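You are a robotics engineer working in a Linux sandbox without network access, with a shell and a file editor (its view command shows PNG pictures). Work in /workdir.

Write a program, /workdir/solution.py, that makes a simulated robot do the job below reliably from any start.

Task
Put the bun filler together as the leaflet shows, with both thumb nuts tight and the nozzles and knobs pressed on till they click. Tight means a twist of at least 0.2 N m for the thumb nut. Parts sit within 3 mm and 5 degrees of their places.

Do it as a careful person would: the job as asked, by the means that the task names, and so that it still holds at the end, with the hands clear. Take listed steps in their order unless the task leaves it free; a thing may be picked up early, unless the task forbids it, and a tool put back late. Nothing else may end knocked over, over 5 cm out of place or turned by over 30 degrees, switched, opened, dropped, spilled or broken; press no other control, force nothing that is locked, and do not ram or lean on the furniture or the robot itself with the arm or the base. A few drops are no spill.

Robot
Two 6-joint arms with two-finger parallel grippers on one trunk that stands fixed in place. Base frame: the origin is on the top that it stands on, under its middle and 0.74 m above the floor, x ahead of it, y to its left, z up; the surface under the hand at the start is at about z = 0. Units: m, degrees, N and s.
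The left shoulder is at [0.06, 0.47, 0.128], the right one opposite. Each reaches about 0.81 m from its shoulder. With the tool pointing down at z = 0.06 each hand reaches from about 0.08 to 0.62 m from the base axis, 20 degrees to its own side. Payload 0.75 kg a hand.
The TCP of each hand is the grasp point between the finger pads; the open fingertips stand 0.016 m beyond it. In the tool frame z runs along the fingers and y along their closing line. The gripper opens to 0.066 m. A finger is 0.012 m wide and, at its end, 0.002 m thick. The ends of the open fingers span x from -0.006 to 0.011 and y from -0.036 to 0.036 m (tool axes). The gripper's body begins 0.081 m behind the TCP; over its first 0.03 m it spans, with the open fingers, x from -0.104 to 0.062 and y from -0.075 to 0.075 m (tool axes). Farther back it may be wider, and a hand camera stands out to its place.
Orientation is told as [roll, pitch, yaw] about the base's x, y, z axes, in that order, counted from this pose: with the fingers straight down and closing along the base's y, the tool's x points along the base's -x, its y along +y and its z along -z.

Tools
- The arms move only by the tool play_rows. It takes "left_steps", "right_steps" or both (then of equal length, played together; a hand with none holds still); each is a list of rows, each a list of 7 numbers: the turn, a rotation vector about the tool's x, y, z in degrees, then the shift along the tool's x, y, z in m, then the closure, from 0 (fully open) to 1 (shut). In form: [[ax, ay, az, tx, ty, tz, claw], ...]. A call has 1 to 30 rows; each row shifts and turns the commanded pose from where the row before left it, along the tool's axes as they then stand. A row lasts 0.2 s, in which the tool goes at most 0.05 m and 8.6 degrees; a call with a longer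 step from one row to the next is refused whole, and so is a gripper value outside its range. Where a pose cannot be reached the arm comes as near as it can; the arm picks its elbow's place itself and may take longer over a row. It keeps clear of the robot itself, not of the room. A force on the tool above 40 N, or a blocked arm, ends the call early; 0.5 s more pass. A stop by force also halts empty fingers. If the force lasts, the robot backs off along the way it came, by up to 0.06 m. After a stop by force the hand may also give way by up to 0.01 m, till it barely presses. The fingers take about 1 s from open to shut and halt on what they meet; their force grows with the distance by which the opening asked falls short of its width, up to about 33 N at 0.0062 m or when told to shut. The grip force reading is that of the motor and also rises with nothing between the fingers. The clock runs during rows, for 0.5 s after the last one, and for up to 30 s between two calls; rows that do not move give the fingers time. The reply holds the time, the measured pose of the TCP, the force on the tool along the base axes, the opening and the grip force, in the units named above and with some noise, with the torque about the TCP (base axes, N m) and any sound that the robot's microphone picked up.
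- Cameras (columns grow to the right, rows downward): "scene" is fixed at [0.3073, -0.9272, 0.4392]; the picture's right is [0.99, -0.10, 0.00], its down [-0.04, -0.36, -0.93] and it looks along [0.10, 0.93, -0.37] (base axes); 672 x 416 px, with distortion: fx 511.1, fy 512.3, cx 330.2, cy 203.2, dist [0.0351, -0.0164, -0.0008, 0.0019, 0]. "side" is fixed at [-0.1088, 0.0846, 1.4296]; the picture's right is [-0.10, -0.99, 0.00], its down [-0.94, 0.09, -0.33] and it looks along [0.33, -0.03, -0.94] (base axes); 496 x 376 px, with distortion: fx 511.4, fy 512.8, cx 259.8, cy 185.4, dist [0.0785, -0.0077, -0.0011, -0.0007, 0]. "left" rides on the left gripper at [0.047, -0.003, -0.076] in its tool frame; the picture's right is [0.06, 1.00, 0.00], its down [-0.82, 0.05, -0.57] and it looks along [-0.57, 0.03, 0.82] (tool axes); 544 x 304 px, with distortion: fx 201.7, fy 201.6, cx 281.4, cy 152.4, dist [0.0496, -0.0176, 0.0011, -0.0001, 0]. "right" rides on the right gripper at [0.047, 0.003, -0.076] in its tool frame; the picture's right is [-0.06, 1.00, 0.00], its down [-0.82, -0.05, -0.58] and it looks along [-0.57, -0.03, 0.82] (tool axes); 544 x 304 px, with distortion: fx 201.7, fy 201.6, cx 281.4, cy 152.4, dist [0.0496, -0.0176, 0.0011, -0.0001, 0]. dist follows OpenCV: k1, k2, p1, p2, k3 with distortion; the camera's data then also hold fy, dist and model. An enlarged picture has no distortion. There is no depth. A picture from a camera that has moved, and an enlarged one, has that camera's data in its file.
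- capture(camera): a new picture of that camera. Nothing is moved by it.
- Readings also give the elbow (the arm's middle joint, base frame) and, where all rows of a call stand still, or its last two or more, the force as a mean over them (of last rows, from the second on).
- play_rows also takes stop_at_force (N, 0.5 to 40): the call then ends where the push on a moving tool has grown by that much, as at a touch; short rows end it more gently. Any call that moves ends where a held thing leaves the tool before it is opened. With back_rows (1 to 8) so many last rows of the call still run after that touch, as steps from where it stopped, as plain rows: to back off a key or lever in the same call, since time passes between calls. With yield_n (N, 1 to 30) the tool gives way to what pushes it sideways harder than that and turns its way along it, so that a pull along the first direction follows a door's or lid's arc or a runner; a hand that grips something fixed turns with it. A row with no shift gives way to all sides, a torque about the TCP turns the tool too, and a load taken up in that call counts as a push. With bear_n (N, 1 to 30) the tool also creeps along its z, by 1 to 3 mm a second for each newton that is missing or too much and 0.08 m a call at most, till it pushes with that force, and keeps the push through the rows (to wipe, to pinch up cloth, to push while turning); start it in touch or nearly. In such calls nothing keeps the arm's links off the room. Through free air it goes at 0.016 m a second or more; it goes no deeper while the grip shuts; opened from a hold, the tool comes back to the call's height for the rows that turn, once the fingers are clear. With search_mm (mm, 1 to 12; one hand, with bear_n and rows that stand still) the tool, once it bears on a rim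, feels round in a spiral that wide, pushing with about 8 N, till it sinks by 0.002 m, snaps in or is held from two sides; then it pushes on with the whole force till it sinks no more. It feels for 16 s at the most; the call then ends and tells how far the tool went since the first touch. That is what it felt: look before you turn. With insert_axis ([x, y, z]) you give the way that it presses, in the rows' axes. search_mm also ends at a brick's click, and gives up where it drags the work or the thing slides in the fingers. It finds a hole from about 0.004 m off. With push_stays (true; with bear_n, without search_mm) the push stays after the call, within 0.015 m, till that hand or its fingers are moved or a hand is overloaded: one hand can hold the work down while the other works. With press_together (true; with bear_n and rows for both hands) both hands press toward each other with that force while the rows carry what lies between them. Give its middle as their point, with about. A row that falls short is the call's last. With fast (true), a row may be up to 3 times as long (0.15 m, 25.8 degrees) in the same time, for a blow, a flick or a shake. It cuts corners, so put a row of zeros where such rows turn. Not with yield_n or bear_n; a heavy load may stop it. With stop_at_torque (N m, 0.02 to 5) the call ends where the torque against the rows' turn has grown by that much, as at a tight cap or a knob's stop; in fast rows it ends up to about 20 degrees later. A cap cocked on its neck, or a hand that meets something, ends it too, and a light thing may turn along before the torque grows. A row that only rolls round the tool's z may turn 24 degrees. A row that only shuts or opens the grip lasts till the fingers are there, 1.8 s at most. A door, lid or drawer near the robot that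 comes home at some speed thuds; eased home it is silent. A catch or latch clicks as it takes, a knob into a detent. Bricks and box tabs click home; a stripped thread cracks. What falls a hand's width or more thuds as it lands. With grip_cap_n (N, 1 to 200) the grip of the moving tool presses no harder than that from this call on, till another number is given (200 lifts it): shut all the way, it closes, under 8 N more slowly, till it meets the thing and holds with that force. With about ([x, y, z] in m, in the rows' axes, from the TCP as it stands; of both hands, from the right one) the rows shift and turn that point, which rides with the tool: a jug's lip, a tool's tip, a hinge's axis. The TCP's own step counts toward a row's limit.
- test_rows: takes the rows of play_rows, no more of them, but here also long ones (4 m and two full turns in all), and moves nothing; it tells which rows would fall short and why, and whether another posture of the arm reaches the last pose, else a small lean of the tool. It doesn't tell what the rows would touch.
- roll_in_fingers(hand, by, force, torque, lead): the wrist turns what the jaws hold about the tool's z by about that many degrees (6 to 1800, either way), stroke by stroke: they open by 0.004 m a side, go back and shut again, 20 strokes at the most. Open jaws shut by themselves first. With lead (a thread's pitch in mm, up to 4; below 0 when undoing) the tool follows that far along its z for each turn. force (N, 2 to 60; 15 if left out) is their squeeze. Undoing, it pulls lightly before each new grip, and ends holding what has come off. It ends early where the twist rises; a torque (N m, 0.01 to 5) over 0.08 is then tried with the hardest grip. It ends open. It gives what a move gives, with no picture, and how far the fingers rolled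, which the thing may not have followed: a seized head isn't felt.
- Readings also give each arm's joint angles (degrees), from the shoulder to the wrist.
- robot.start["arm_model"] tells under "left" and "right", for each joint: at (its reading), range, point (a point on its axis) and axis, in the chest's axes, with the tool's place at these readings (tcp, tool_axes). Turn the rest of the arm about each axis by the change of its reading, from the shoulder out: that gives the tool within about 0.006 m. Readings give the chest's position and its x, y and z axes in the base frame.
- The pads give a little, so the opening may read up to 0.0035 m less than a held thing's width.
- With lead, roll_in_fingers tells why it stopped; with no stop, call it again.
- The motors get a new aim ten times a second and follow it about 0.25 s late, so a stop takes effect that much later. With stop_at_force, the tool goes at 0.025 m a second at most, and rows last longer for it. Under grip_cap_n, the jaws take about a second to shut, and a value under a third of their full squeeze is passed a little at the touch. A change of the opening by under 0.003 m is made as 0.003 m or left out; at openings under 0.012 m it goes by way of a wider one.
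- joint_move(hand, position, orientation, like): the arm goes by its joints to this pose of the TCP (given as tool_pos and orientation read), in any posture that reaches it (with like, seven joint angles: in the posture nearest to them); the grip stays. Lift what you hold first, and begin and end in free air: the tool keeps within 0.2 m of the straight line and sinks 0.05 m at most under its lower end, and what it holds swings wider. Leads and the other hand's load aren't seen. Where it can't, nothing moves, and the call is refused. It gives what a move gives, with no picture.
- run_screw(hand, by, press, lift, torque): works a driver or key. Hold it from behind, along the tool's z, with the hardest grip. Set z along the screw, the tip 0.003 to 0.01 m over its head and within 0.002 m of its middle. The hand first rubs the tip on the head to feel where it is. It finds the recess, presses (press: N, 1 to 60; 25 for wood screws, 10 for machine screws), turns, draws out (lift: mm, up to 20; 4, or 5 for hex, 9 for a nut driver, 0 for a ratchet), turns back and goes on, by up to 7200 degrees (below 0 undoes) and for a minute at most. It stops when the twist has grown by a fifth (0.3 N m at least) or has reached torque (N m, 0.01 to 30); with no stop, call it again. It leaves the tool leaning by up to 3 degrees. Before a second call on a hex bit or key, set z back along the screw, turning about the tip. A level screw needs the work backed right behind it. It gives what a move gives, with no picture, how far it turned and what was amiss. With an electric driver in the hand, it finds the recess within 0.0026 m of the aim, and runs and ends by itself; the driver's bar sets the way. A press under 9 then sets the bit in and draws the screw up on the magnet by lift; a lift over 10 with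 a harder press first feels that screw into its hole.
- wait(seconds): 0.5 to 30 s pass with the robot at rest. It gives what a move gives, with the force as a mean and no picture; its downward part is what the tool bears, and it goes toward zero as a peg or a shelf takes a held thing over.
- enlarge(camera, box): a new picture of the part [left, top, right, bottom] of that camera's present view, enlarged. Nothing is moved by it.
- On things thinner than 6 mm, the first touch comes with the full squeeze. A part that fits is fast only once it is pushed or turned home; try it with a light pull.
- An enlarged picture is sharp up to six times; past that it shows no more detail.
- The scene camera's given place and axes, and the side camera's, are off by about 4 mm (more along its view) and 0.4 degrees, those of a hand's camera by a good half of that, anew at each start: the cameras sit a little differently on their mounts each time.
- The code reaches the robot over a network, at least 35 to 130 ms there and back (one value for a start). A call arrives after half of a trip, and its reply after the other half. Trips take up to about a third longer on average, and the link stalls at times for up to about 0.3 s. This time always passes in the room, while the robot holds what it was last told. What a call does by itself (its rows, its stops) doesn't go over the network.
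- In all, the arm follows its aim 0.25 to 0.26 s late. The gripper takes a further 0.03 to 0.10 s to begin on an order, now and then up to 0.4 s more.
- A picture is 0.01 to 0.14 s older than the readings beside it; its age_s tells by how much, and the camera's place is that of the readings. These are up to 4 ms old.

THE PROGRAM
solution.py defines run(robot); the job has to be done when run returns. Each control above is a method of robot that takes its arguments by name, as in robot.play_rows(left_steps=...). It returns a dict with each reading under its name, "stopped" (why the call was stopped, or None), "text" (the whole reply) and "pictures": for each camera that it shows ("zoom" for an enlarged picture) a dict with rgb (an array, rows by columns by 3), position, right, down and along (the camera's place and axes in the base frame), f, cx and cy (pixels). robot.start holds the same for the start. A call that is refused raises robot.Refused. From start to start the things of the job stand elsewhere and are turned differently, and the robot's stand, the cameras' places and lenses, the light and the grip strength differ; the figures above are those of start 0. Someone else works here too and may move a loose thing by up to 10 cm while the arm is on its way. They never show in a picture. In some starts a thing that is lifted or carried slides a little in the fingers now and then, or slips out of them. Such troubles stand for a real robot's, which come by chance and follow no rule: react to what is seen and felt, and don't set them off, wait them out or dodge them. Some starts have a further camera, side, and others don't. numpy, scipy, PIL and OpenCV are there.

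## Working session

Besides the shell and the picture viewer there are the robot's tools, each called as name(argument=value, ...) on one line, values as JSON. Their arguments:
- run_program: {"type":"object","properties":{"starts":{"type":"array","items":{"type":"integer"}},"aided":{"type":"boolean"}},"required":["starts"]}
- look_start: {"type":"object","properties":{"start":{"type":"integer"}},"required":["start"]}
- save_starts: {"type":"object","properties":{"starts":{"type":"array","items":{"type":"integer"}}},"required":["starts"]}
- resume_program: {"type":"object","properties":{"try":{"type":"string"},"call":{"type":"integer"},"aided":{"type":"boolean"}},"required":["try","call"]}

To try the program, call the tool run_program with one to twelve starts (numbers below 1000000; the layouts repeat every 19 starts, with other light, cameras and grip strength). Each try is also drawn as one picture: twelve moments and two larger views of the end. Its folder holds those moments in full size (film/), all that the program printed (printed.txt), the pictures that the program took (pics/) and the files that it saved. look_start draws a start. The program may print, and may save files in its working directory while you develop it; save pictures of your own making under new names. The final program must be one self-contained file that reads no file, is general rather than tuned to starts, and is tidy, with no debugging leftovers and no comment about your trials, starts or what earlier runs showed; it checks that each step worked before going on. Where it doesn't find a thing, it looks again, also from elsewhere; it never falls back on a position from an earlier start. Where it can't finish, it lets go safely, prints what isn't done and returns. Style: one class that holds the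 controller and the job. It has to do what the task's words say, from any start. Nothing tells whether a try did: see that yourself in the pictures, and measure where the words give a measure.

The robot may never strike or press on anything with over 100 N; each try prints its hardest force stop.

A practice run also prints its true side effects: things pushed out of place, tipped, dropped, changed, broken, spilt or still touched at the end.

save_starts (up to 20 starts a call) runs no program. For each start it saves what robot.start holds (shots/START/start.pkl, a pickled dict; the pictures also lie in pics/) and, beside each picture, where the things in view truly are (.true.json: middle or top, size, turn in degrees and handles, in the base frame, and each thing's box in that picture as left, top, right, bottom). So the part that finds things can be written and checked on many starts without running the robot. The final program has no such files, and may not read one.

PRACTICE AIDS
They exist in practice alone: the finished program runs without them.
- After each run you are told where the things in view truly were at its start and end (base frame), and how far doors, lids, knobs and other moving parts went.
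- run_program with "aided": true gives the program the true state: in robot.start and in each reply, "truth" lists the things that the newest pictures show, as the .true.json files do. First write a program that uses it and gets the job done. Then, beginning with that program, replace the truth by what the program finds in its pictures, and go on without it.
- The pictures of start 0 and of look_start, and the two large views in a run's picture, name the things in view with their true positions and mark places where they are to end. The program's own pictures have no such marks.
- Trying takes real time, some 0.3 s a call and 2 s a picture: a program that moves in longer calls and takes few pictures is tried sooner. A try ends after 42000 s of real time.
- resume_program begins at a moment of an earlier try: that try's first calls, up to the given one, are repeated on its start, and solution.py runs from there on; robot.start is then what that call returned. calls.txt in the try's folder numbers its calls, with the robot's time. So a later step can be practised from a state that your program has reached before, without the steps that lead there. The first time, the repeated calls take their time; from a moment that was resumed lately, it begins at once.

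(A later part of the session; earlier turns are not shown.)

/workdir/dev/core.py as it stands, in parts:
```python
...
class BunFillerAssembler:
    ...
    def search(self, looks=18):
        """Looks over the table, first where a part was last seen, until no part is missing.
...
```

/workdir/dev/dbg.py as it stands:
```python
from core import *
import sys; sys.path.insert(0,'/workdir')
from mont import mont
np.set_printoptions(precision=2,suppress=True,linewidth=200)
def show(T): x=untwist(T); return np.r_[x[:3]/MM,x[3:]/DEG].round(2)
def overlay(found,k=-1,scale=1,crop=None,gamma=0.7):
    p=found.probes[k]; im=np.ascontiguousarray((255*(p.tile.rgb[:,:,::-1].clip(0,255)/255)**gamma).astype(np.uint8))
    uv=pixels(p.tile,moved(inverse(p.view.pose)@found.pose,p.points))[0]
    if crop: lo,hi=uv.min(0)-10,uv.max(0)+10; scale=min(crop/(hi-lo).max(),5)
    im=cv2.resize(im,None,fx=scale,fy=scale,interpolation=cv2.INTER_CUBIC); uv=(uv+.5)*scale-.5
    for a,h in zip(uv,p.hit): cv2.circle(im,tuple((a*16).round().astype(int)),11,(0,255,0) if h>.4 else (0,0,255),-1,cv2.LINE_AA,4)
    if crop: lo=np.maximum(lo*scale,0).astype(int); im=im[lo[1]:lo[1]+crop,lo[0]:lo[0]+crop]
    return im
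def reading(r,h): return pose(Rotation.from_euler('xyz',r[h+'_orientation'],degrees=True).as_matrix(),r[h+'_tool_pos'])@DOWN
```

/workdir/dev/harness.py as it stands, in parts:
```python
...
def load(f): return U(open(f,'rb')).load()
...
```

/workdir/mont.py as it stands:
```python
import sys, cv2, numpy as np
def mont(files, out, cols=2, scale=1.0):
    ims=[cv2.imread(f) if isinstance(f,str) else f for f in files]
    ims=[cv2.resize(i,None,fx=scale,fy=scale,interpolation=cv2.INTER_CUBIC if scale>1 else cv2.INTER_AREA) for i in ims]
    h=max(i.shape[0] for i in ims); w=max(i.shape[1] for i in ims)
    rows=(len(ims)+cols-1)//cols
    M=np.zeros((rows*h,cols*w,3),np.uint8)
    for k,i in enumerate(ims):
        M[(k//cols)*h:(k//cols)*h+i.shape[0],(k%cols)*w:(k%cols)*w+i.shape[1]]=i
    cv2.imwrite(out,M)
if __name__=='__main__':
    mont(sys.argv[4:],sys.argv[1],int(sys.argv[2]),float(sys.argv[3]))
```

View /tmp/ends.png

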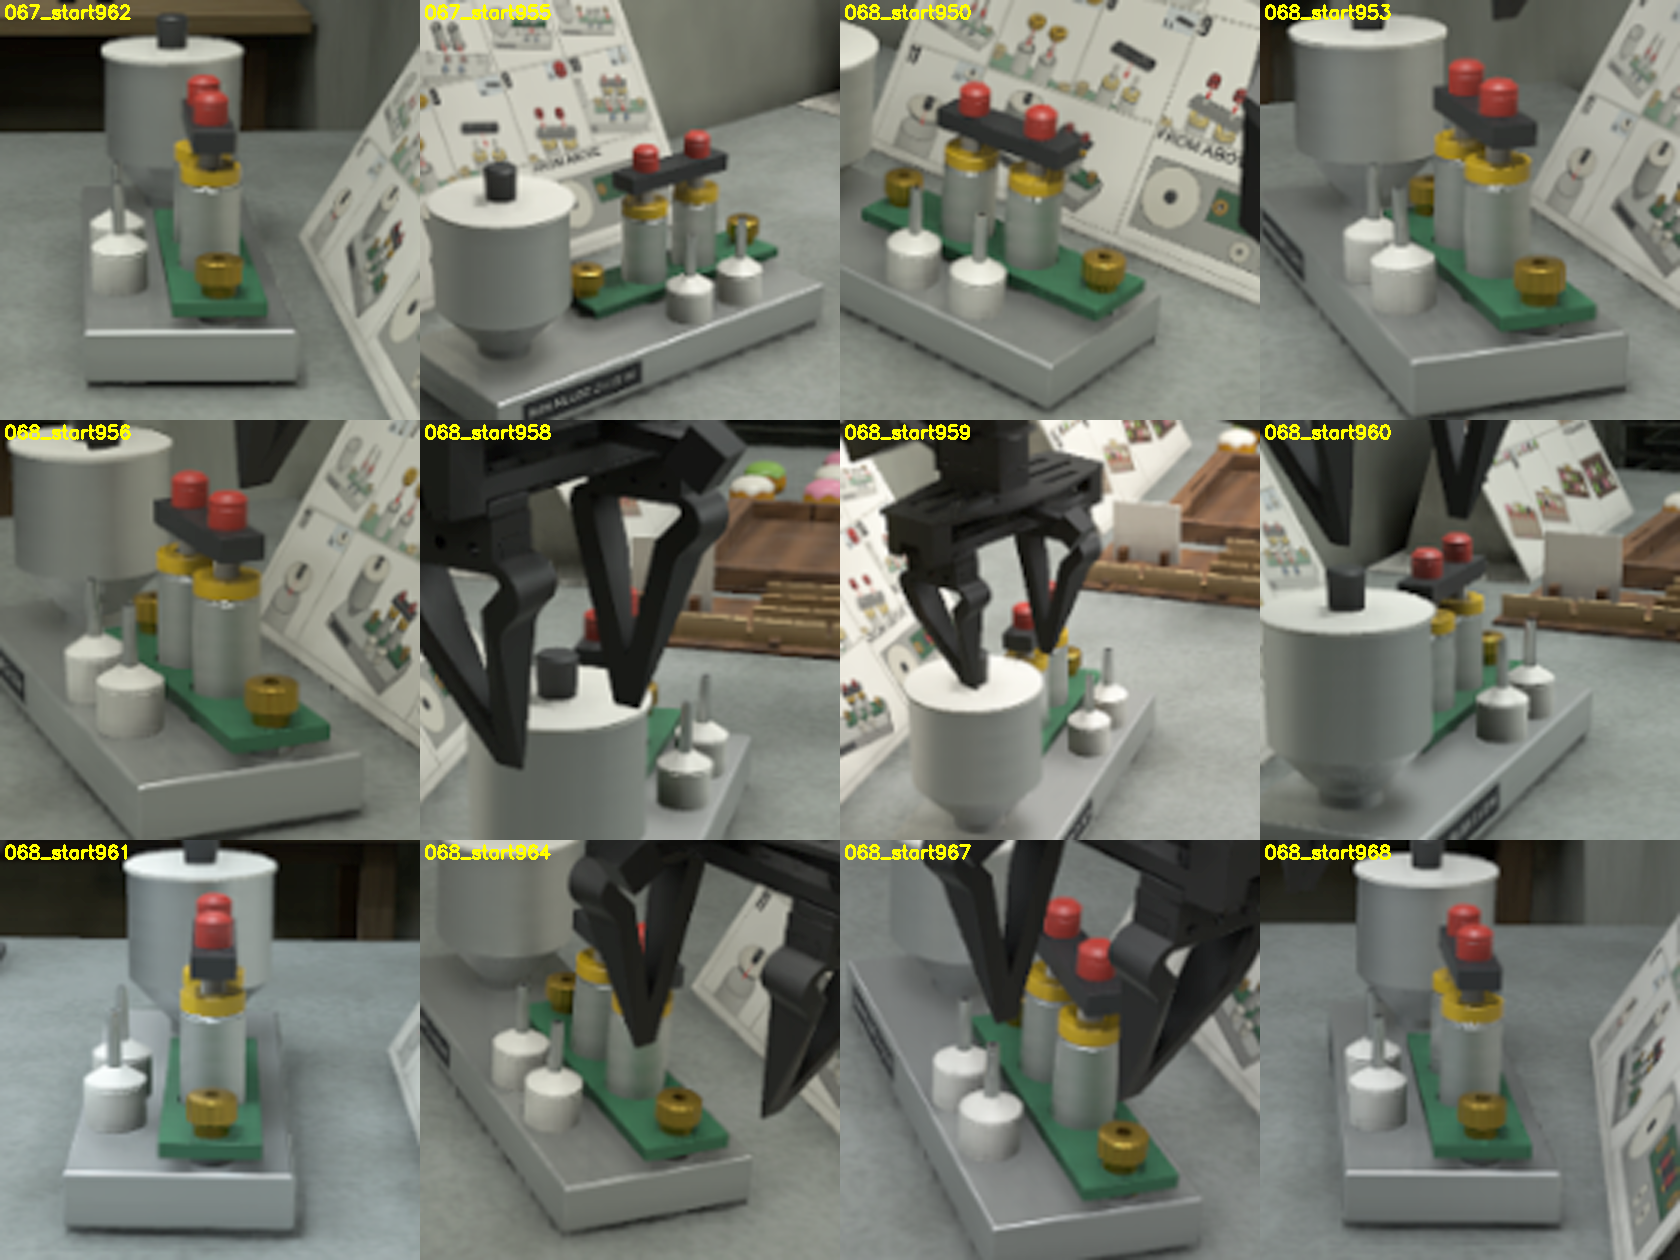

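```bash
cd /workdir && ls; ls shots | head -3; f=$(ls shots/*/pics/*scene*.true.json shots/*/*.true.json 2>/dev/null| head -1); echo $f; python - <<E
import json
d=json.load(open("$f"))
print(type(d))
print(json.dumps(d if isinstance(d,dict) else d[:3])[:1500])
E
cat dev/harness.py | head -120
```

```text
__pycache__
dev
lg
mont.py
pics
runs
shots
sm
solution.py
src
start0
tx
v
0
1
10
shots/0/pics/000_scene.true.json
<class 'dict'>
{"time_s": 0.0, "things": [{"name": "filler base", "centre": [0.404, 0.005, 0.076], "size": [0.33, 0.125, 0.151], "yaw": -90.0, "tilt": 0, "foot_top_z": [0.0, 0.151], "box": [294, 145, 376, 278]}, {"name": "inlet valve", "centre": [0.282, 0.111, 0.011], "size": [0.02, 0.02, 0.022], "yaw": -2.0, "tilt": 0, "foot_top_z": [0.0, 0.022], "box": [264, 210, 274, 221]}, {"name": "outlet valve", "centre": [0.475, -0.188, 0.011], "size": [0.02, 0.02, 0.022], "yaw": 172.0, "tilt": 0, "foot_top_z": [0.0, 0.022], "box": [377, 272, 389, 288]}, {"name": "pump barrel", "centre": [0.193, 0.233, 0.035], "size": [0.046, 0.046, 0.07], "yaw": -137.0, "tilt": 0, "foot_top_z": [0.0, 0.07], "box": [222, 171, 242, 205]}, {"name": "piston", "centre": [0.638, -0.284, 0.044], "size": [0.028, 0.028, 0.088], "yaw": 81.0, "tilt": 0, "foot_top_z": [0.0, 0.088], "box": [490, 260, 511, 317]}, {"name": "rod guide", "centre": [0.47, -0.263, 0.008], "size": [0.037, 0.037, 0.016], "yaw": 119.0, "tilt": 0, "foot_top_z": [0.0, 0.016], "box": [378, 295, 402, 315]}, {"name": "inlet valve", "centre": [0.323, -0.285, 0.011], "size": [0.02, 0.02, 0.022], "yaw": 68.0, "tilt": 0, "foot_top_z": [0.0, 0.022], "box": [288, 309, 302, 327]}, {"name": "outlet valve", "centre": [0.444, -0.332, 0.011], "size": [0.02, 0.02, 0.022], "yaw": -169.0, "tilt": 0, "foot_top_z": [0.0, 0.022], "box": [374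, 323, 389, 342]}, {"name": "pump barrel", "centre": [0.245, 0.395, 0.035], "size": [0.046, 0.046, 0.07], "yaw": -36.0, "tilt": 0, "foot_
"""Practice harness: logging, overlays, checkpoints."""
import sys,os,pickle,time,copy,traceback
import core
from dbg import *
class Tap:
    def __init__(s,robot): s._r=robot; s.n=0; s.start=robot.start; s.Refused=robot.Refused; s.t=robot.start.get('time_s',0); s.f=open('log.txt','a',buffering=1); s.texts=open('texts.txt','a',buffering=1); s.truth=robot.start.get('truth')
    def __getattr__(s,k):
        fn=getattr(s._r,k)
        def call(**a):
            r=fn(**a); s.n+=1; s.t=r.get('time_s',s.t); s.truth=r.get('truth') or s.truth
            if k!='enlarge':
                s.texts.write(f'--- {s.n} {k} {({x:(y if not x.endswith("steps") else len(y)) for x,y in a.items()})}\n{r["text"]}\n')
                if r['stopped']: s.log('STOP',r['stopped'][:110])
                x=[l for l in r['text'].split('\n') if l and not l.startswith(('left','right','chest','time','stop'))]
                if x: s.log('TEXT',x,[k for k in r if 'sound' in k or 'heard' in k])
            return r
        return call
    def log(s,*a): s.f.write(f'[{s.n} {s.t:.0f}s] '+' '.join(f'{x:.2f}' if isinstance(x,float) else str(x) for x in a)+'\n')
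class P(pickle.Pickler):
    def persistent_id(s,o):
        if isinstance(o,Record) and getattr(o,'name',None) in KINDS and KINDS[o.name] is o: return o.name
class U(pickle.Unpickler):
    def persistent_load(s,n): return KINDS[n]
def dump(o,f): P(open(f,'wb')).dump(o)
def load(f): return U(open(f,'rb')).load()
def checkpoint(job,name):
    st={k:v for k,v in vars(job).items() if k not in(('robot',) if name=='search' else ('robot','views')) and not callable(v)}
    dump(dict(st=st,n=job.robot.n,pics=job.robot.start['pictures'],t=job.robot.t),f'ck_{name}.pkl'); job.robot.log('checkpoint',name)
def restore(cls,tap,path,back=0):
    d=load(path); job=cls.__new__(cls); vars(job).update(oriented=True,seat_empty=True,jolted=False,mishaps=[]); vars(job).update(d['st']); [vars(t).setdefault("hand",job.hand) for t in job.things]; job.robot=tap; job.reply=d['st'].get('reply',tap.start); tap.start=dict(tap.start,pictures=d['pics']); tap.n=d['n']-back; return job
def snap(job,name,im):
    os.makedirs('dbg',exist_ok=True); cv2.imwrite(f'dbg/{job.robot.n:04d}_{name}.jpg',im,[cv2.IMWRITE_JPEG_QUALITY,88])
def slim(view):
    return Record(camera=view.camera,pose=view.pose,fingers=[T for _,T in view.bodies],pics=[t.pic for t in view.tiles])
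def fat(v):
    return Record(camera=v.camera,pose=v.pose,bodies=[([FINGER],T) for T in v.fingers],tiles=[_tile_of(dict(p,rgb=cv2.imread(p['rgb'])[:,:,::-1]) if isinstance(p['rgb'],str) else p) for p in v.pics])
_tile=core.tile_of
def _tile_of(p,w=None):
    w=p['white'] if w is None else w; t=_tile(p,w); t.pic=dict(p,white=w); return t
core.tile_of=_tile_of
import functools,inspect
class Traced(BunFillerAssembler):
    """Logs what the job does."""
    snaps=True
    def log(s,*a): s.robot.log(*a)
    def trace(s):
        s.__dict__.setdefault('moves',[]); s.__dict__.setdefault('views',[]); f0=core.__dict__.setdefault('_fit0',core.fit); s0=core.__dict__.setdefault('_seek0',core.seek); depth=[0]
        def note(f,guess,tag,view,shapes,a,k):
            fr=sys._getframe(2); who=fr.f_code.co_name
            if who=='examine': who=fr.f_back.f_code.co_name
            if who not in SNAP: return
            s.log('    ',who,tag,f'q{f.quality:.2f} e{f.extent:.0f}',show(inverse(guess)@f.pose).round(1))
            if s.snaps and f.probes: snap(s,who+'_'+tag,overlay(f))
        def fit(view,shapes,guess,*a,**k):
            f=f0(view,shapes,guess,*a,**k)
            if not depth[0]: note(f,guess,'fit',view,shapes,a,k)
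            return f
        def seek(view,shapes,guess,*a,**k):
            depth[0]+=1
            try: f=s0(view,shapes,guess,*a,**k)
            finally: depth[0]-=1
            note(f,guess,'seek',view,shapes,a,k); return f
        core.fit,core.seek=fit,seek
        def pr(*a):
            s.log('PRINT',*a); print(*a)
        core.print=pr
    def drive(s,hand,path,speed=1.0,free=True,**o):
        a=s.arms[hand]; r=dict(h=hand,q0=s.joints(hand),goal=np.array(path[-1]),d0=a.direction.copy(),drift=a.drift.copy(),droop=a.droop[1],free=free,t0=s.robot.t,tip=s.tip(hand),held=a.held.kind.name if a.held else None,off=a.offset.copy())
        ok=super().drive(hand,path,speed,free,**o)
        r.update(q=s.joints(hand),d=a.direction.copy(),cmd=a.command.copy(),t=s.robot.t,ok=ok); s.moves.append(r); return ok
    def where(s,hand,seat): return (show(inverse(seat)@s.held_pose(hand))[:3].round(1) if s.arms[hand].held else None),'F',s.reply[hand+'_force']
    def settle(s,hand,target,*a,**k):
        n=s.robot.n; ok=super().settle(hand,target,*a,**k); s.log('   settle',ok,s.robot.n-n,((s.tool(hand)-target)[:3]@np.r_[s.tip(hand),1]/MM).round(1)); return ok
    def sink(s,hand,seat,*a,**k):
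        s._seat=seat; ok=super().sink(hand,seat,*a,**k); s.log('  SINK',ok,*s.where(hand,seat)); return ok
    def stir(s,hand,*a,**k):
        s.log('   stir from',*s.where(hand,s._seat)); return super().stir(hand,*a,**k)
    def press(s,hand,target,force,*a):
        s._pt=target; s._pl=[]
        try: super().press(hand,target,force,*a)
        finally: s._pt=None
        s.log('  BEAR' if a else '  PRESS',force,s.clicked,' '.join(s._pl))
    def follow(s,hand,postures,push=0,**o):
        ok=super().follow(hand,postures,push,**o)
        if getattr(s,'_pt',None) is not None: s._pl.append('%.0f:%.1f,%.1f,%.1f/%.0f'%(push,*(s.miss(hand,s._pt)/MM),s.reply[hand+'_force'][2]))
        return ok
    def insert(s,hand,step):
        if step.finish!='set': checkpoint(s,'pre%d'%[x is step for x in STEPS].index(True))
        return super().insert(hand,step)
    def plan(s,thing,step):
        t=time.process_time(); m=super().plan(thing,step); tl=lambda T:int(round(np.arctan2(-T[2,0],-T[2,2])/DEG))
        s.log('PLAN',thing.kind.name,(thing.pose[:3,3]/MM).round(),None if m is None else f'{m.hand} {tl(m.take)}/{tl(m.put)} cost {m.cost:.1f} h{HOLD_ANGLES[m.hold%72]} to {"seat" if m.direct else ((m.put@s.planned_hold(m))[:3,3]/MM).round()}',f'{time.process_time()-t:.0f}s'); return m
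    def measure_hold(s,hand,view=None):
        super().measure_hold(hand,view); a=s.arms[hand]
        s.log('   hold',(a.hold@lift(a.held.kind.grip))[:3,3].round(4)/MM,'axis',(np.arcsin(a.hold[:2,2])/DEG).round(1),'w',s.opening(hand)/MM)
    def spot(s,view):
        s.views.append(dict(view=slim(view),known=list(s.things),close=[],base=s.base,leaflet=s.leaflet)); t=time.process_time(); n=len(s.things); super().spot(view)
        s.log('SPOT',view.camera,(view.pose[:3,3]/MM).round(),f'{time.process_time()-t:.0f}s',len(s.views[-1]['close']),'looks',[x.kind.name for x in s.things[n:]])
        snap(s,'wide',view.tiles[0].pic['rgb'][:,:,::-1])
    def identify(s,camera,rivals):
        s._ex=[]; rivals=list(rivals); n=len(s.things); ex=s.examine
        def examine(view,kind,T,*a):
            f=ex(view,kind,T,*a); s._ex.append((view,kind,T,f)); return f
        s.examine=examine
        try: super().identify(camera,rivals)
        finally: del s.examine
        ok=len(s.things)>n
        s.views[-1]['close'].append(dict(view=slim(s._ex[0][0]),rivals=rivals,ok=ok,res=[(k.name,T,f.quality,f.extent,f.pose) for v,k,T,f in s._ex]))
        v,k,T,f=max(s._ex,key=lambda e:e[3].quality); s._ex=None
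        if f.probes:
            im=overlay(f); cv2.putText(im,f'{ok} {k.name} {T[2,2]:.1f} q{f.quality:.2f} s{max(g.score for g in rivals):.2f}',(5,25),0,.8,(0,255,255),2); snap(s,'id',im)
    def placement(s,hand,thing,step):
        e=super().placement(hand,thing,step); s.log('PLACED',thing.kind.name,show(e).round(1),'clicked',s.clicked,s.truth(s.base@step.seat@lift(thing.kind.height/2))); return e
    def truth(s,T):
        try:
            tr=s.robot.truth
            if not tr: return ''
            if isinstance(tr,dict): tr=tr['things']
            b=min(tr,key=lambda t:length(np.array(t['centre'])-T[:3,3]))
            return f"truth {b['name']} {((np.array(b['centre'])-T[:3,3])/MM).round()} tilt {b.get('tilt')}" if length(np.array(b['centre'])-T[:3,3])<.03 else ''
```

```bash
cd /workdir && awk '$4!="play_rows"' runs/068_start956/calls.txt | awk '{printf "%s:%s ", $1,$2}' | cut -c1-2500; echo; ls runs/068_start956/film; sed -n 1494,1620p solution.py
```

```text
2:0.9 3:1.1 5:2.3 6:2.5 7:2.8 8:2.9 11:8.3 12:8.5 14:22.6 15:22.8 17:27.9 18:28.1 21:37.2 22:37.4 24:44.3 25:44.5 27:49.6 28:49.7 30:55.5 31:55.7 33:58.6 34:58.8 36:62.5 37:62.7 39:66.0 40:66.2 43:73.2 44:73.4 46:77.8 47:77.9 49:85.0 50:85.2 52:89.9 53:90.1 55:97.0 56:97.2 58:102.5 59:102.7 61:105.0 62:105.1 64:108.0 65:108.2 67:110.7 68:110.9 72:120.6 73:128.6 74:133.0 75:137.8 76:143.0 77:148.0 78:153.0 79:157.8 80:160.0 81:160.6 85:170.9 86:180.6 87:186.0 88:190.9 89:191.6 90:192.5 91:197.4 92:198.1 93:198.8 94:204.7 98:213.9 99:222.3 100:223.6 101:224.8 102:226.0 103:227.2 107:232.9 110:236.6 114:243.4 117:250.2 121:260.1 122:260.8 125:272.7 127:274.8 131:279.6 133:284.0 134:284.1 148:304.8 149:305.0 152:312.7 154:314.8 159:320.4 161:324.6 162:324.7 181:350.5 182:350.7 199:373.1 200:373.3 203:378.7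 205:380.7 210:386.3 212:389.8 213:390.0 226:407.2 227:407.4 230:413.6 232:415.7 236:420.7 238:424.6 239:424.8 253:450.1 254:450.2 257:455.4 259:457.4 263:462.2 265:467.5 266:467.6 280:486.1 281:486.3 284:493.1 286:495.1 294:504.4 296:510.9 297:511.1 309:528.6 310:528.8 313:535.9 316:539.0 321:545.0 324:554.4 325:554.6 342:581.3 343:581.4 346:589.2 348:591.3 353:596.9 356:605.7 357:605.9 365:619.1 366:619.2 369:627.0 372:630.2 723:1010.7 724:1010.9 728:1019.4 730:1021.4 735:1027.2 737:1030.8 738:1030.9 746:1042.2 747:1042.4 750:1047.0 752:1049.0 917:1248.8 918:1249.0 921:1256.2 923:1258.4 927:1263.6 929:1268.2 936:1283.4 938:1285.5 942:1290.8 944:1294.6 945:1294.8 969:1325.5 970:1325.7 974:1334.9 976:1336.9 980:1342.1 982:1346.4 983:1346.5 1008:1381.1 1009:1381.3 1013:1391.1 1015:1393.1 1022:1400.8 1024:1404.5 1025:1404.6 1041:1427.2 1042:1427.3 1046:1435.7 1048:1437.8 1052:1442.3 1054:1446.3 1055:1446.5 1071:1466.8 1072:1467.0 1076:1475.7 1078:1477.8 1083:1483.7 1086:1491.8 1087:1491.9 1101:1510.8 1102:1511.0 1106:1519.9 1108:1521.9 1112:1526.5 1114:1530.8 1121:1545.1 1123:1547.1 1127:1551.9 1129:1555.7 1130:1555.9 1142:1573.5 1143:1573.7 1147:1581.6 1149:1583.6 1154:1589.2 1156:1593.5 1157:1593.7 1172:1612.9 1173:1613.0 1176:1621.8 1178:1623.8 1182:1628.6 1185:1638.4 1192:1653.7 1195:1656.8 1200:1662.9 1202:1666.7 1203:1666.8 1218:1686.5 1219:1686.7 1223:1697.0 1225:1699.0 1229:1703.8 1232:1712.6 1238:1722.5 1240:1724.6 1244:1729.6 1246:1733.3 1247:1733.5 1264:1757.3 1265:1757.5 1269:1766.6 1272:1769.6 1276:1774.3 1278:1779.3 1279:1779.5 1295:1799.5 1296:1799.7 

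00_0s.png
01_62s.png
02_102s.png
03_181s.png
04_299s.png
05_459s.png
06_629s.png
07_858s.png
08_1057s.png
09_1303s.png
10_1524s.png
11_1806s.png
    def view_seat(self, hand, thing, seat):
        """A view of a released part from aside, and from away from where the present task has gone wrong."""
        kind, middle, bodies = thing.kind, middle_of(thing.kind, seat), self.bodies([thing])
        reach = length(kind.shapes[0].box[0] - kind.shapes[0].box[-1]) / 2
        postures = np.vstack([self.viewpoints(hand, middle, distance + reach, (0, 15, 30), 0.025)
                              for distance in (0.13, 0.18)])
        spent = np.reshape([(tool_at(side, q) @ self.arms[side].mount)[:3, 3] for side, q in self.mishaps], (-1, 3))

        def merit(q):
            tool = tool_at(hand, q)
            view = Record(pose=tool @ self.arms[hand].mount,
                          bodies=[([FINGER], tool @ T) for T in finger_poses(FULL_OPENING)])
            ray = view.pose[:3, 3] - middle
            return (outline(view, kind.shapes, seat, bodies)[2].sum() * length(ray[:2]) / length(ray) ** 2
                    * length(view.pose[:3, 3] - spent).min(initial=0.15) / (2 + np.abs(q - self.joints(hand)).max()))

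        if len(postures):
            self.travel(hand, tool_at(hand, max(postures[::len(postures) // 40 + 1], key=merit)))
            self.set_opening(hand, FULL_OPENING)
        return self.look(hand, moved(seat, kind.frame * 1.3))

    def placement(self, hand, thing, step):
        """The pose of a released part against its seat, from the first of several views that shows it."""
        kind = thing.kind
        for _ in range(3):
            view = self.view_seat(hand, thing, self.base @ step.seat)
            thing.state, thing.pose = "loose", self.base @ step.seat
            filler = self.measure_filler(hand, view, step.seat)
            seat = filler @ step.seat
            bodies = [(BASE, filler)] + [(other.kind.shapes, filler @ other.pose) for other in self.seated()]
            found = fit(view, kind.shapes, seat, doubt((0.5, 0.5, 1.5), (1, 1, 0.5)), bodies)
            raised = seek(view, kind.shapes, seat @ lift(4 * MM), doubt((1, 1, 5), (3, 3, 1)), bodies)
            found = raised if raised.quality > found.quality + 0.06 else found
            if found.quality * min(colour_share(view, kind, found.pose, bodies) / 0.65, 1) > 0.3:
                break
            self.mishaps.append((hand, self.joints(hand)))
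        else:
            self.seat_empty = True
            self.lose(thing, seat, "is not at its seat")
        error, sight = inverse(seat) @ found.pose, unit((inverse(seat) @ view.pose)[:3, 3] - (0, 0, kind.height / 2))
        depth = middle_of(kind, error)[:2] @ sight[:2] / max(sight[:2] @ sight[:2], 0.3)
        return shift(*-sight * np.clip(depth, -6 * MM, 6 * MM)) @ error

    # ------------------------------------------------------------ taking and leaving parts

    def check_hold(self, hand):
        arm = self.arms[hand]
        thing, opening = arm.held, self.opening(hand) + 1.3 * MM
        if opening < max(thing.kind.width - 4.5 * MM, 3 * MM) or "left the tool" in (self.reply["stopped"] or ""):
            arm.held = None
            self.lose(thing, self.tool(hand), "is not between the fingers")

    def reach_for(self, hand, thing, tool, opening):
        """Brings the open fingers round a part, looking at it twice on the way; gives the tool pose."""
        grasp = inverse(thing.pose) @ tool
        top = moved(thing.pose, thing.kind.skin)[:, Z].max() - (tool @ GRIP)[Z, 3]
        self.set_opening(hand, opening)
        self.travel(hand, self.above(hand, tool, top + 0.04))
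        self.locate(hand, thing, 6)
        self.settle(hand, lift(top + 0.009) @ thing.pose @ grasp, (2, 3), 3)
        self.locate(hand, thing, 1.5)
        self.settle(hand, thing.pose @ grasp, (1.8, 1.3))
        return thing.pose @ grasp

    def pick_up(self, move):
        hand, thing, kind, arm = move.hand, move.thing, move.thing.kind, self.arms[move.hand]
        self.reach_for(hand, thing, move.take, kind.width + 0.013)
        self.set_opening(hand, 0, 2)
        hold = inverse(self.tool(hand)) @ thing.pose @ lift(kind.grip)
        righting = Rotation.from_rotvec(np.cross(hold[:3, Z], unit(hold[:3, Z] * (1, 0, 1)))).as_matrix()
        arm.hold = pose(righting @ hold[:3, :3], hold[:3, 3] * (1, 0, 1)) @ lift(-kind.grip)
        arm.held, arm.move, thing.state = thing, move, "held"
        self.check_hold(hand)
        if self.opening(hand) > kind.width + 3 * MM and not kind.snags[move.hold % len(HOLD_ANGLES)]:
            self.release(hand, thing.pose)
            self.lose(thing, thing.pose, "is not what the fingers closed on")
        self.withdraw(hand)
        self.measure_hold(hand)

    def withdraw(self, hand):
        """Lifts the tool straight up, until what it holds is free of the filler."""
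        arm, rise = self.arms[hand], 0.025
        for step in STEPS if arm.held else ():
            place = (inverse(self.base @ step.seat) @ self.held_pose(hand))[:3, 3]
            if step.kind is arm.held.kind and length(place[:2]) < 0.012:
                rise = max(step.over + 0.015 - place[Z], 0.01)
        self.drive(hand, self.raised(hand, self.tool(hand), self.tool(hand)[Z, 3] + rise), 0.4)

    def holding_at(self, hand, place):
        """The tool pose that has the held part at place, turned as nearly as may be as planned."""
        arm = self.arms[hand]
        turn = heading(inverse(place) @ arm.move.put @ arm.hold)
        if not arm.held.kind.turned:
            turn = np.round(turn / np.pi) * np.pi
        return place @ spin(Z, turn) @ inverse(arm.hold)

    def height(self, hand, place):
        return self.held_pose(hand)[Z, 3] - place[Z, 3]

    def release(self, hand, place):
        """Opens the fingers and lifts them clear of the part."""
        arm = self.arms[hand]
        thing, top = arm.held, moved(self.held_pose(hand), arm.held.kind.skin)[:, Z].max()
        thing.state, thing.pose, arm.held = "loose", place, None
        self.set_opening(hand, thing.kind.width + 0.011, 2)
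        self.glide(hand, lift(top + 0.02 - (self.tool(hand) @ GRIP)[Z, 3]) @ self.tool(hand))

    @staticmethod
    def planned_hold(move):
        return inverse(move.thing.kind.holds[move.hold % len(HOLD_ANGLES)])

    def put_down(self, move, place=None):
        hand, place = move.hand, move.put @ self.planned_hold(move) if place is None else place
        self.travel(hand, lift(0.02) @ self.holding_at(hand, place))
        self.measure_hold(hand)
        self.glide(hand, lift(-2.5 * MM) @ self.holding_at(hand, place), 0.2, free=False)
        self.release(hand, at_rest(move.thing.kind, self.held_pose(hand)))

    def set_aside(self, hand):
        """Puts the held part on a free place of the table."""
        move = self.arms[hand].move
        thing = move.thing
        for stance in sorted(thing.kind.stances, key=lambda T: -T[Z, Z]):
            options = [self.best_grasp(thing, self.site(thing.kind, place, landing=True), move.hold)
                       for place in self.free_places(thing, stance, 8)]
            cost, move.put = min(options, key=lambda option: option[0], default=(np.inf, None))
            if np.isfinite(cost):
```

```bash
cd /workdir && cmp dev/core.py solution.py && cp solution.py dev/final_068.py && cat > solution.py <<'E'
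def run(robot):
    for camera in ("scene", "right", "left"):
        truth = robot.capture(camera=camera).get("truth") or []
        truth = truth["things"] if isinstance(truth, dict) else truth
        print(camera, len(truth))
        for t in truth:
            print("  ", t["name"], t["centre"], "tilt", t.get("tilt"), t.get("foot_top_z"), {k: v for k, v in t.items() if k not in ("name", "centre", "tilt", "foot_top_z", "size", "yaw", "box")})
E
tail -2 runs/068_start956/calls.txt
```

```text
1299 1804.8 s play_rows
1300 1805.9 s play_rows
```

resume_program(try="068_start956", call=1300, aided=true)

```text
start 956: the program ran to its end; ended at 1806 s after 3 calls; force stops 0; side effects: none; picture: runs/069_start956/film.png
truly, at the start (base frame, m): filler base middle [0.408, 0.063, 0.076], turned -88.0 degrees; inlet valve middle [0.308, 0.159, 0.011], turned -166.0 degrees; outlet valve middle [0.25, 0.097, 0.011], turned -103.0 degrees; pump barrel middle [0.691, 0.32, 0.035], turned 154.0 degrees; piston middle [0.457, -0.249, 0.044], turned 101.0 degrees; rod guide middle [0.3, -0.029, 0.008], turned -100.0 degrees; inlet valve middle [0.234, 0.179, 0.011], turned -164.0 degrees; outlet valve middle [0.504, 0.077, 0.011], turned 103.0 degrees; pump barrel middle [0.421, 0.28, 0.035], turned -68.0 degrees; piston middle [0.105, -0.104, 0.044], turned -47.0 degrees; rod guide middle [0.4, -0.232, 0.008], turned 102.0 degrees; clamp plate middle [0.27, 0.414, 0.005], turned 67.0 degrees; push bar middle [0.528, 0.296, 0.007], turned -172.0 degrees; hopper lid middle [0.477, 0.406, 0.018], turned -153.0 degrees; thumb nut middle [0.254, -0.143, 0.011], turned -67.0 degrees; nozzle middle [0.584, -0.258, 0.018], turned 155.0 degrees
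truly, at the end (base frame, m): filler base middle [0.408, 0.064, 0.076], turned -88.0 degrees; outlet valve middle [0.371, 0.029, 0.047], turned -101.0 degrees; pump barrel middle [0.428, -0.022, 0.071], turned 98.0 degrees; piston middle [0.426, 0.032, 0.108], turned 174.0 degrees; rod guide middle [0.426, 0.032, 0.108], turned -84.0 degrees; inlet valve middle [0.427, 0.031, 0.047], turned -146.0 degrees; outlet valve middle [0.372, -0.024, 0.047], turned 120.0 degrees; pump barrel middle [0.426, 0.032, 0.071], turned -51.0 degrees; piston middle [0.428, -0.022, 0.108], turned -92.0 degrees; rod guide middle [0.428, -0.023, 0.108], turned 120.0 degrees; clamp plate middle [0.427, 0.005, 0.048], turned -87.0 degrees; push bar middle [0.426, 0.005, 0.135], turned 92.0 degrees; hopper lid middle [0.41, 0.177, 0.161], turned 179.0 degrees; thumb nut middle [0.431, -0.081, 0.063], turned -73.0 degrees; nozzle middle [0.372, -0.025, 0.07], turned 16.0 degrees; thumb nut middle [0.424, 0.089, 0.063], turned -113.0 degrees
.059] {}
   outlet valve [0.372, -0.024, 0.047] tilt 0 [0.036, 0.058] {}
   pump barrel [0.426, 0.032, 0.071] tilt 0 [0.036, 0.106] {}
   piston [0.428, -0.022, 0.108] tilt 0 [0.064, 0.152] {}
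   rod guide [0.428, -0.023, 0.108] tilt 0 [0.1, 0.116] {}
   clamp plate [0.427, 0.005, 0.048] tilt 0 [0.043, 0.052] {}
   push bar [0.426, 0.005, 0.135] tilt 0 [0.128, 0.142] {}
   hopper lid [0.41, 0.177, 0.161] tilt 0 [0.143, 0.179] {}
   thumb nut [0.431, -0.081, 0.063] tilt 0 [0.052, 0.074] {}
   nozzle [0.372, -0.025, 0.07] tilt 1 [0.036, 0.105] {}
right 16
   filler base [0.408, 0.064, 0.076] tilt 0 [0.0, 0.151] {}
   inlet valve [0.429, -0.023, 0.049] tilt 0 [0.038, 0.06] {}
   outlet valve [0.371, 0.029, 0.047] tilt 0 [0.036, 0.058] {}
   pump barrel [0.428, -0.022, 0.071] tilt 0 [0.036, 0.106] {}
   piston [0.426, 0.032, 0.108] tilt 0 [0.064, 0.152] {}
   rod guide [0.426, 0.032, 0.108] tilt 0 [0.1, 0.116] {}
   inlet valve [0.427, 0.031, 0.047] tilt 3 [0.036, 0.059] {}
   outlet valve [0.372, -0.024, 0.047] tilt 0 [0.036, 0.058] {}
   pump barrel [0.426, 0.032, 0.071] tilt 0 [0.036, 0.106] {}
   piston [0.428, -0.022, 0.108] tilt 0 [0.064, 0.152] {}
   rod guide [0.428, -0.023, 0.108] tilt 0 [0.1, 0.116] {}
   clamp plate [0.427, 0.005, 0.048] tilt 0 [0.043, 0.052] {}
   push bar [0.426, 0.005, 0.135] tilt 0 [0.128, 0.142] {}
   hopper lid [0.41, 0.177, 0.161] tilt 0 [0.143, 0.179] {}
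   thumb nut [0.431, -0.081, 0.063] tilt 0 [0.052, 0.074] {}
   nozzle [0.372, -0.025, 0.07] tilt 1 [0.036, 0.105] {}
left 16
   filler base [0.408, 0.064, 0.076] tilt 0 [0.0, 0.151] {}
   outlet valve [0.371, 0.029, 0.047] tilt 0 [0.036, 0.058] {}
   pump barrel [0.428, -0.022, 0.071] tilt 0 [0.036, 0.106] {}
   piston [0.426, 0.032, 0.108] tilt 0 [0.064, 0.152] {}
   rod guide [0.426, 0.032, 0.108] tilt 0 [0.1, 0.116] {}
   inlet valve [0.427, 0.031, 0.047] tilt 3 [0.036, 0.059] {}
   outlet valve [0.372, -0.024, 0.047] tilt 0 [0.036, 0.058] {}
   pump barrel [0.426, 0.032, 0.071] tilt 0 [0.036, 0.106] {}
   piston [0.428, -0.022, 0.108] tilt 0 [0.064, 0.152] {}
   rod guide [0.428, -0.023, 0.108] tilt 0 [0.1, 0.116] {}
   clamp plate [0.427, 0.005, 0.048] tilt 0 [0.043, 0.052] {}
   push bar [0.426, 0.005, 0.135] tilt 0 [0.128, 0.142] {}
   hopper lid [0.41, 0.177, 0.161] tilt 0 [0.143, 0.179] {}
   thumb nut [0.431, -0.081, 0.063] tilt 0 [0.052, 0.074] {}
   nozzle [0.372, -0.025, 0.07] tilt 1 [0.036, 0.105] {}
   thumb nut [0.424, 0.089, 0.063] tilt 0 [0.052, 0.074] {}
```

```bash
cd /workdir && cp dev/final_068.py solution.py && cmp solution.py runs/068_start956/solution.py && echo restored && grep -n "valve\|VALVE" solution.py | head -20 && sed -n '/^BASE/,/^STEPS/p' solution.py | head -150
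```

```text
restored
429:VALVE = lathe([(0, 0), (9.4, 0), (9.9, 0.5), (9.9, 8), (5.9, 8), (5.9, 21), (4.9, 22), (0, 22)], step=1)
431:    kind("inlet valve", "red", VALVE, 16, 11.8, (0, 107, 180), top=(0, 22)),
432:    kind("outlet valve", "blue", VALVE, 16, 11.8, (0, 107, 180), top=(0, 22)),
465:STEPS = (steps("inlet valve", INLETS, DECK, 44) + steps("outlet valve", OUTLETS, DECK, 44)
BASE = ([slab((328, 123.1, 32), (0.2, 0, 4), step=4, rounding=1.5)]
        + [lathe([(13.2, 0), (13.2, 7.2), (11.25, 7.2), (11.25, 0)], (*at, DECK)) for at in INLETS + OUTLETS]
        + [lathe([(11.45, 0), (11.45, 7.2), (3.6, 7.2), (3.6, 31), (2.9, 32), (0, 32)], (*at, DECK)) for at in STUDS]
        + [lathe([(20, 0), (20, 8), (49.7, 40), (49.7, 115.2), (47.4, 115.2), (47.4, 42), (0, 8)],
                 (*HOPPER, DECK), step=3)])
BASE_FEATURES = np.array([(x, y, DECK) for x in (-40, 165) for y in (-62, 62)]) * MM

TABLE = (0.03, -0.56), (0.72, 0.58)
BASE_PLACES, LEAFLET_PLACES = ((0.26, -0.22), (0.54, 0.26)), ((0.42, -0.3), (0.7, 0.3))
ELBOW_ROOM, FINGER_ROOM, CLUTTER_HEIGHT = 0.12, 0.008, 0.11
SKEWS, HOLD_ANGLES, TILTS = np.array([0, 1, -1, 2, -2]), np.arange(-175, 181, 5), (-43, 53)
LEAFLET_LEAN = spin(Y, -60 * DEG)
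LEAFLET_BOARD = [slab((300, 420, 3), (150, 0, -3), step=6)]
LEAFLET_ROOM = [hull([(x, y, z) for x, z in ((0, 0), (150, 262), (188, 0)) for y in (-212, 212)], 4)]


def kind(name, colour, shape, grip, width, rests=(0, 90, 180), turned=True, scope=1, top=None):
    """A kind of part.

    It is gripped grip mm above its foot, where it is width mm wide.  It can rest on a table with its
    axis leaning by so many degrees, the likeliest first.  A scope over 1 asks for a less enlarged picture.  A part
    that may sit tight has a top: the opening and the height at which fingertips can press on it.  Where room is
    short it is taken askew: a round part aslant, which the pads put right, a long one off its middle.  Where the
    hand cannot tilt far enough to stand it up, it lands leaning, by half of what would topple it.  A hold snags if
    the fingers would close on a wider piece of the part.
    """
    def resting(degrees):
        leans = spin(Y, np.array(degrees) * DEG)
        return lift(-moved(leans, shape.skin)[..., Z].min(1)) @ leans

    middle, stances = shape.box.mean(0), resting(rests)
    slants = lift(grip * MM) @ spin(X, SKEWS * 8 * DEG) @ lift(-grip * MM)
    holds = lift(grip * MM) @ spin(Y, -HOLD_ANGLES * DEG) @ DOWN @ inverse(GRIP)
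    sway = turned * min(np.arctan2(shape.skin[shape.skin[:, Z] < MM, X].max(), 0.9 * middle[Z]) / DEG / 2, 22)
    sways = (HOLD_ANGLES - HOLD_ANGLES.clip(-35, 45)).clip(-sway, sway) * (HOLD_ANGLES != HOLD_ANGLES.clip(*TILTS))
    return Record(name=name, colour=colour, shapes=[shape], skin=shape.skin, grip=grip * MM, width=width * MM,
                  turned=turned, height=2 * middle[Z], frame=middle + (shape.box - middle) * scope,
                  top=top and np.array(top) * MM, skews=slants if turned else shift(SKEWS * 17 * MM, 0, 0),
                  stances=pose(place=-moved(stances, middle[None])[:, 0] * (1, 1, 0)) @ stances,
                  holds=holds, landings=resting(sways) @ holds,
                  snags=shape.distance(moved(holds @ finger_poses(width * MM)[0], FINGER.skin)).min(1) < -1.2 * MM)


VALVE = lathe([(0, 0), (9.4, 0), (9.9, 0.5), (9.9, 8), (5.9, 8), (5.9, 21), (4.9, 22), (0, 22)], step=1)
KINDS = {k.name: k for k in (
    kind("inlet valve", "red", VALVE, 16, 11.8, (0, 107, 180), top=(0, 22)),
    kind("outlet valve", "blue", VALVE, 16, 11.8, (0, 107, 180), top=(0, 22)),
    kind("barrel", "grey", lathe([(14.4, 0), (23, 0), (23, 7), (18.5, 7), (18.5, 69), (17.5, 70), (14.4, 70),
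                                  (14.4, 0)]), 52, 37, (0, 94.2, 180)),
    kind("clamp plate", "green", slab((200, 56, 9), holes=[(-85, 5), (-27, 19.5), (27, 19.5), (85, 5)]),
         6.5, 56, (0,), turned=False),
    kind("thumb nut", "yellow", lathe([(4.25, 0), (10, 0), (10, 8.3), (13.6, 8.3), (13.6, 20.7), (12.5, 22),
                                       (4.25, 22), (4.25, 0)], step=1), 16, 27.6, (0, 60, 90, 180), scope=3),
    kind("piston", "grey", lathe([(0, 0), (13.9, 0), (13.9, 12.5), (7, 12.5), (7, 63.5), (4, 63.5), (4, 87),
                                  (3, 88), (0, 88)]), 55, 14, (0, 97.6), top=(0, 88)),
    kind("rod guide", "yellow", lathe([(7.5, 0), (13.7, 0), (13.7, 6), (18.4, 6), (18.4, 16), (7.5, 16),
                                       (7.5, 0)]), 12, 36.8, top=(23, 16)),
    kind("push bar", "black", slab((100, 26, 14), holes=[(-27, 5), (27, 5)]), 8, 26, (0,), turned=False),
    kind("knob", "red", lathe([(0, 11), (4.3, 11), (4.3, 1.5), (5.8, 0), (10.4, 0), (10.4, 14.7), (7, 18), (0, 18)],
                              step=1), 9.5, 20.8, top=(0, 18)),
    kind("nozzle", "grey", lathe([(0, 24), (14.3, 24), (14.3, 0), (17.9, 0), (17.9, 27), (5.9, 35), (3.4, 35),
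                                  (2.9, 68), (0, 68)]), 46, 6.5, (90, 0, 110.3), top=(14, 34)),
    kind("lid", "grey", lathe([(0, 0), (47, 0), (47, 7.5), (52, 7.5), (52, 11), (10.5, 11), (11.9, 33.6),
                               (10, 36), (0, 36)], step=2.5), 23, 22.6, (0,), top=(0, 36)),
)}


def steps(name, places, height, gate, over=0, finish="set", mate=None, aside=0):
    """Steps of the leaflet, in mm.

    The part's foot ends at height over the table, has a narrow fit to find at gate and has to be brought in above
    over.  The mate is the part that it meets at the gate; one that would hide its mates is lined up from aside.
    """
    return [Record(kind=KINDS[name], seat=shift(x * MM, y * MM, height * MM), finish=finish, mate=mate,
                   gate=(gate - height) * MM, over=(max(over, gate) - height) * MM, aside=aside * MM)
            for x, y in places]


MIDDLE = [tuple(np.mean(INLETS, 0))]
STEPS = (steps("inlet valve", INLETS, DECK, 44) + steps("outlet valve", OUTLETS, DECK, 44)
```

```bash
cd /workdir && grep -h "PLACED .*valve" runs/05[24]_*/log.txt runs/060_*/log.txt | sed 's/.*PLACED //' | awk '{print}' | python -c "
import sys,re,numpy as np
R=[]
for l in sys.stdin:
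    m=re.search(r'\[(.*?)\]',l); R.append([float(x) for x in m.group(1).split()])
R=np.array(R); print(R.shape); print('mean',R.mean(0).round(2),'sd',R.std(0).round(2))
print(np.histogram(R[:,2],bins=np.arange(-2,3.1,.25)))
print(R[np.argsort(-R[:,2])[:12]])
print(R[np.argsort(-np.hypot(R[:,3],R[:,4]))[:12]])
"; ls runs/068_start956/pics | grep png | sort -n | sed -n 70,125p | tr '\n' ' '
```

```text
(146, 6)
mean [-0.05  0.    0.34  0.05  0.13  0.  ] sd [0.3  0.28 0.68 0.6  0.8  0.  ]
(array([ 0,  1,  1,  1,  2,  6, 21, 14, 22, 16, 19,  8, 21,  6,  8,  0,  0,
        0,  0,  0]), array([-2.  , -1.75, -1.5 , -1.25, -1.  , -0.75, -0.5 , -0.25,  0.  ,
        0.25,  0.5 ,  0.75,  1.  ,  1.25,  1.5 ,  1.75,  2.  ,  2.25,
        2.5 ,  2.75,  3.  ]))
[[-0.4  0.   1.6 -0.6  1.1 -0. ]
 [-0.  -0.3  1.6 -0.4  1.4  0. ]
 [ 0.1 -0.2  1.6 -0.6 -0.7  0. ]
 [ 0.1 -0.1  1.5 -1.1 -0.5  0. ]
 [ 0.1 -0.2  1.5 -0.6 -0.9 -0. ]
 [ 0.2 -0.2  1.5 -0.   1.6  0. ]
 [-0.1 -0.2  1.5 -0.5 -0.7 -0. ]
 [-0.4 -0.2  1.5  0.1 -0.4 -0. ]
 [-0.  -0.2  1.4  0.3  0.7  0. ]
 [-0.  -0.1  1.4 -0.2 -0.2 -0. ]
 [-0.1 -0.1  1.3 -0.1 -0.4 -0. ]
 [ 0.   0.   1.3 -0.5  0.1  0. ]]
[[-0.5 -1.4  1.1 -4.   5.2  0. ]
 [ 0.8 -0.4 -0.1 -2.  -4.3 -0. ]
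 [-0.8 -0.3 -0.   0.6  2.8  0. ]
 [ 0.4  0.1 -0.4 -1.2 -2.4 -0. ]
 [-0.  -0.1  0.1  1.  -1.9  0. ]
 [-0.   0.   1.   1.6 -1.   0. ]
 [ 0.2 -0.2  1.5 -0.   1.6  0. ]
 [-0.  -0.3  1.6 -0.4  1.4  0. ]
 [-0.4  0.2  0.5  0.5  1.2  0. ]
 [ 0.1  0.6 -0.1  1.   0.8 -0. ]
 [-0.4  0.   1.6 -0.6  1.1 -0. ]
 [ 0.1 -0.1  1.5 -1.1 -0.5  0. ]]
123_zoom.png 125_zoom.png 126_zoom.png 127_zoom.png 128_zoom.png 132_zoom.png 136_zoom.png 140_zoom.png 144_zoom.png 148_zoom.png 149_zoom.png 153_zoom.png 155_zoom.png 159_zoom.png 162_zoom.png 163_zoom.png 178_zoom.png 179_zoom.png 182_zoom.png 184_zoom.png 190_zoom.png 192_zoom.png 193_zoom.png 213_zoom.png 214_zoom.png 233_zoom.png 234_zoom.png 237_zoom.png 239_zoom.png 244_zoom.png 246_zoom.png 247_zoom.png 261_zoom.png 262_zoom.png 266_zoom.png 268_zoom.png 272_zoom.png 274_zoom.png 275_zoom.png 290_zoom.png 291_zoom.png 294_zoom.png 296_zoom.png 301_zoom.png 303_zoom.png 304_zoom.png 319_zoom.png 320_zoom.png 323_zoom.png 325_zoom.png 333_zoom.png 336_zoom.png 337_zoom.png 349_zoom.png 350_zoom.png 353_zoom.png 
```

```bash
cd /workdir && d=runs/068_start956/pics; python mont.py /tmp/m.png 4 0.6 $d/{148,149,162,163,178,179,192,193,213,214,233,234}_zoom.png; sed -n 160,200p runs/068_start956/calls.txt | tr '\n' ';'
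```

```text
160 324.4 s play_rows;161 324.6 s enlarge;162 324.7 s enlarge;163 326.8 s play_rows;164 327.9 s play_rows;165 328.9 s play_rows;166 330.4 s play_rows;167 333.7 s play_rows;168 334.8 s play_rows;169 335.8 s play_rows;170 336.9 s play_rows;171 338.0 s play_rows;172 339.2 s play_rows;173 340.5 s play_rows;174 343.8 s play_rows;175 344.8 s play_rows;176 345.9 s play_rows;177 347.0 s play_rows;178 348.1 s play_rows;179 349.3 s play_rows;180 350.4 s play_rows;181 350.5 s enlarge;182 350.7 s enlarge;183 352.6 s play_rows;184 355.9 s play_rows;185 356.9 s play_rows;186 358.0 s play_rows;187 359.0 s play_rows;188 360.1 s play_rows;189 361.4 s play_rows;190 362.4 s play_rows;191 363.5 s play_rows;192 364.6 s play_rows;193 365.6 s play_rows;194 366.9 s play_rows;195 368.1 s play_rows;196 369.8 s play_rows;197 371.8 s play_rows;198 373.0 s play_rows;199 373.1 s enlarge;200 373.3 s enlarge;
```

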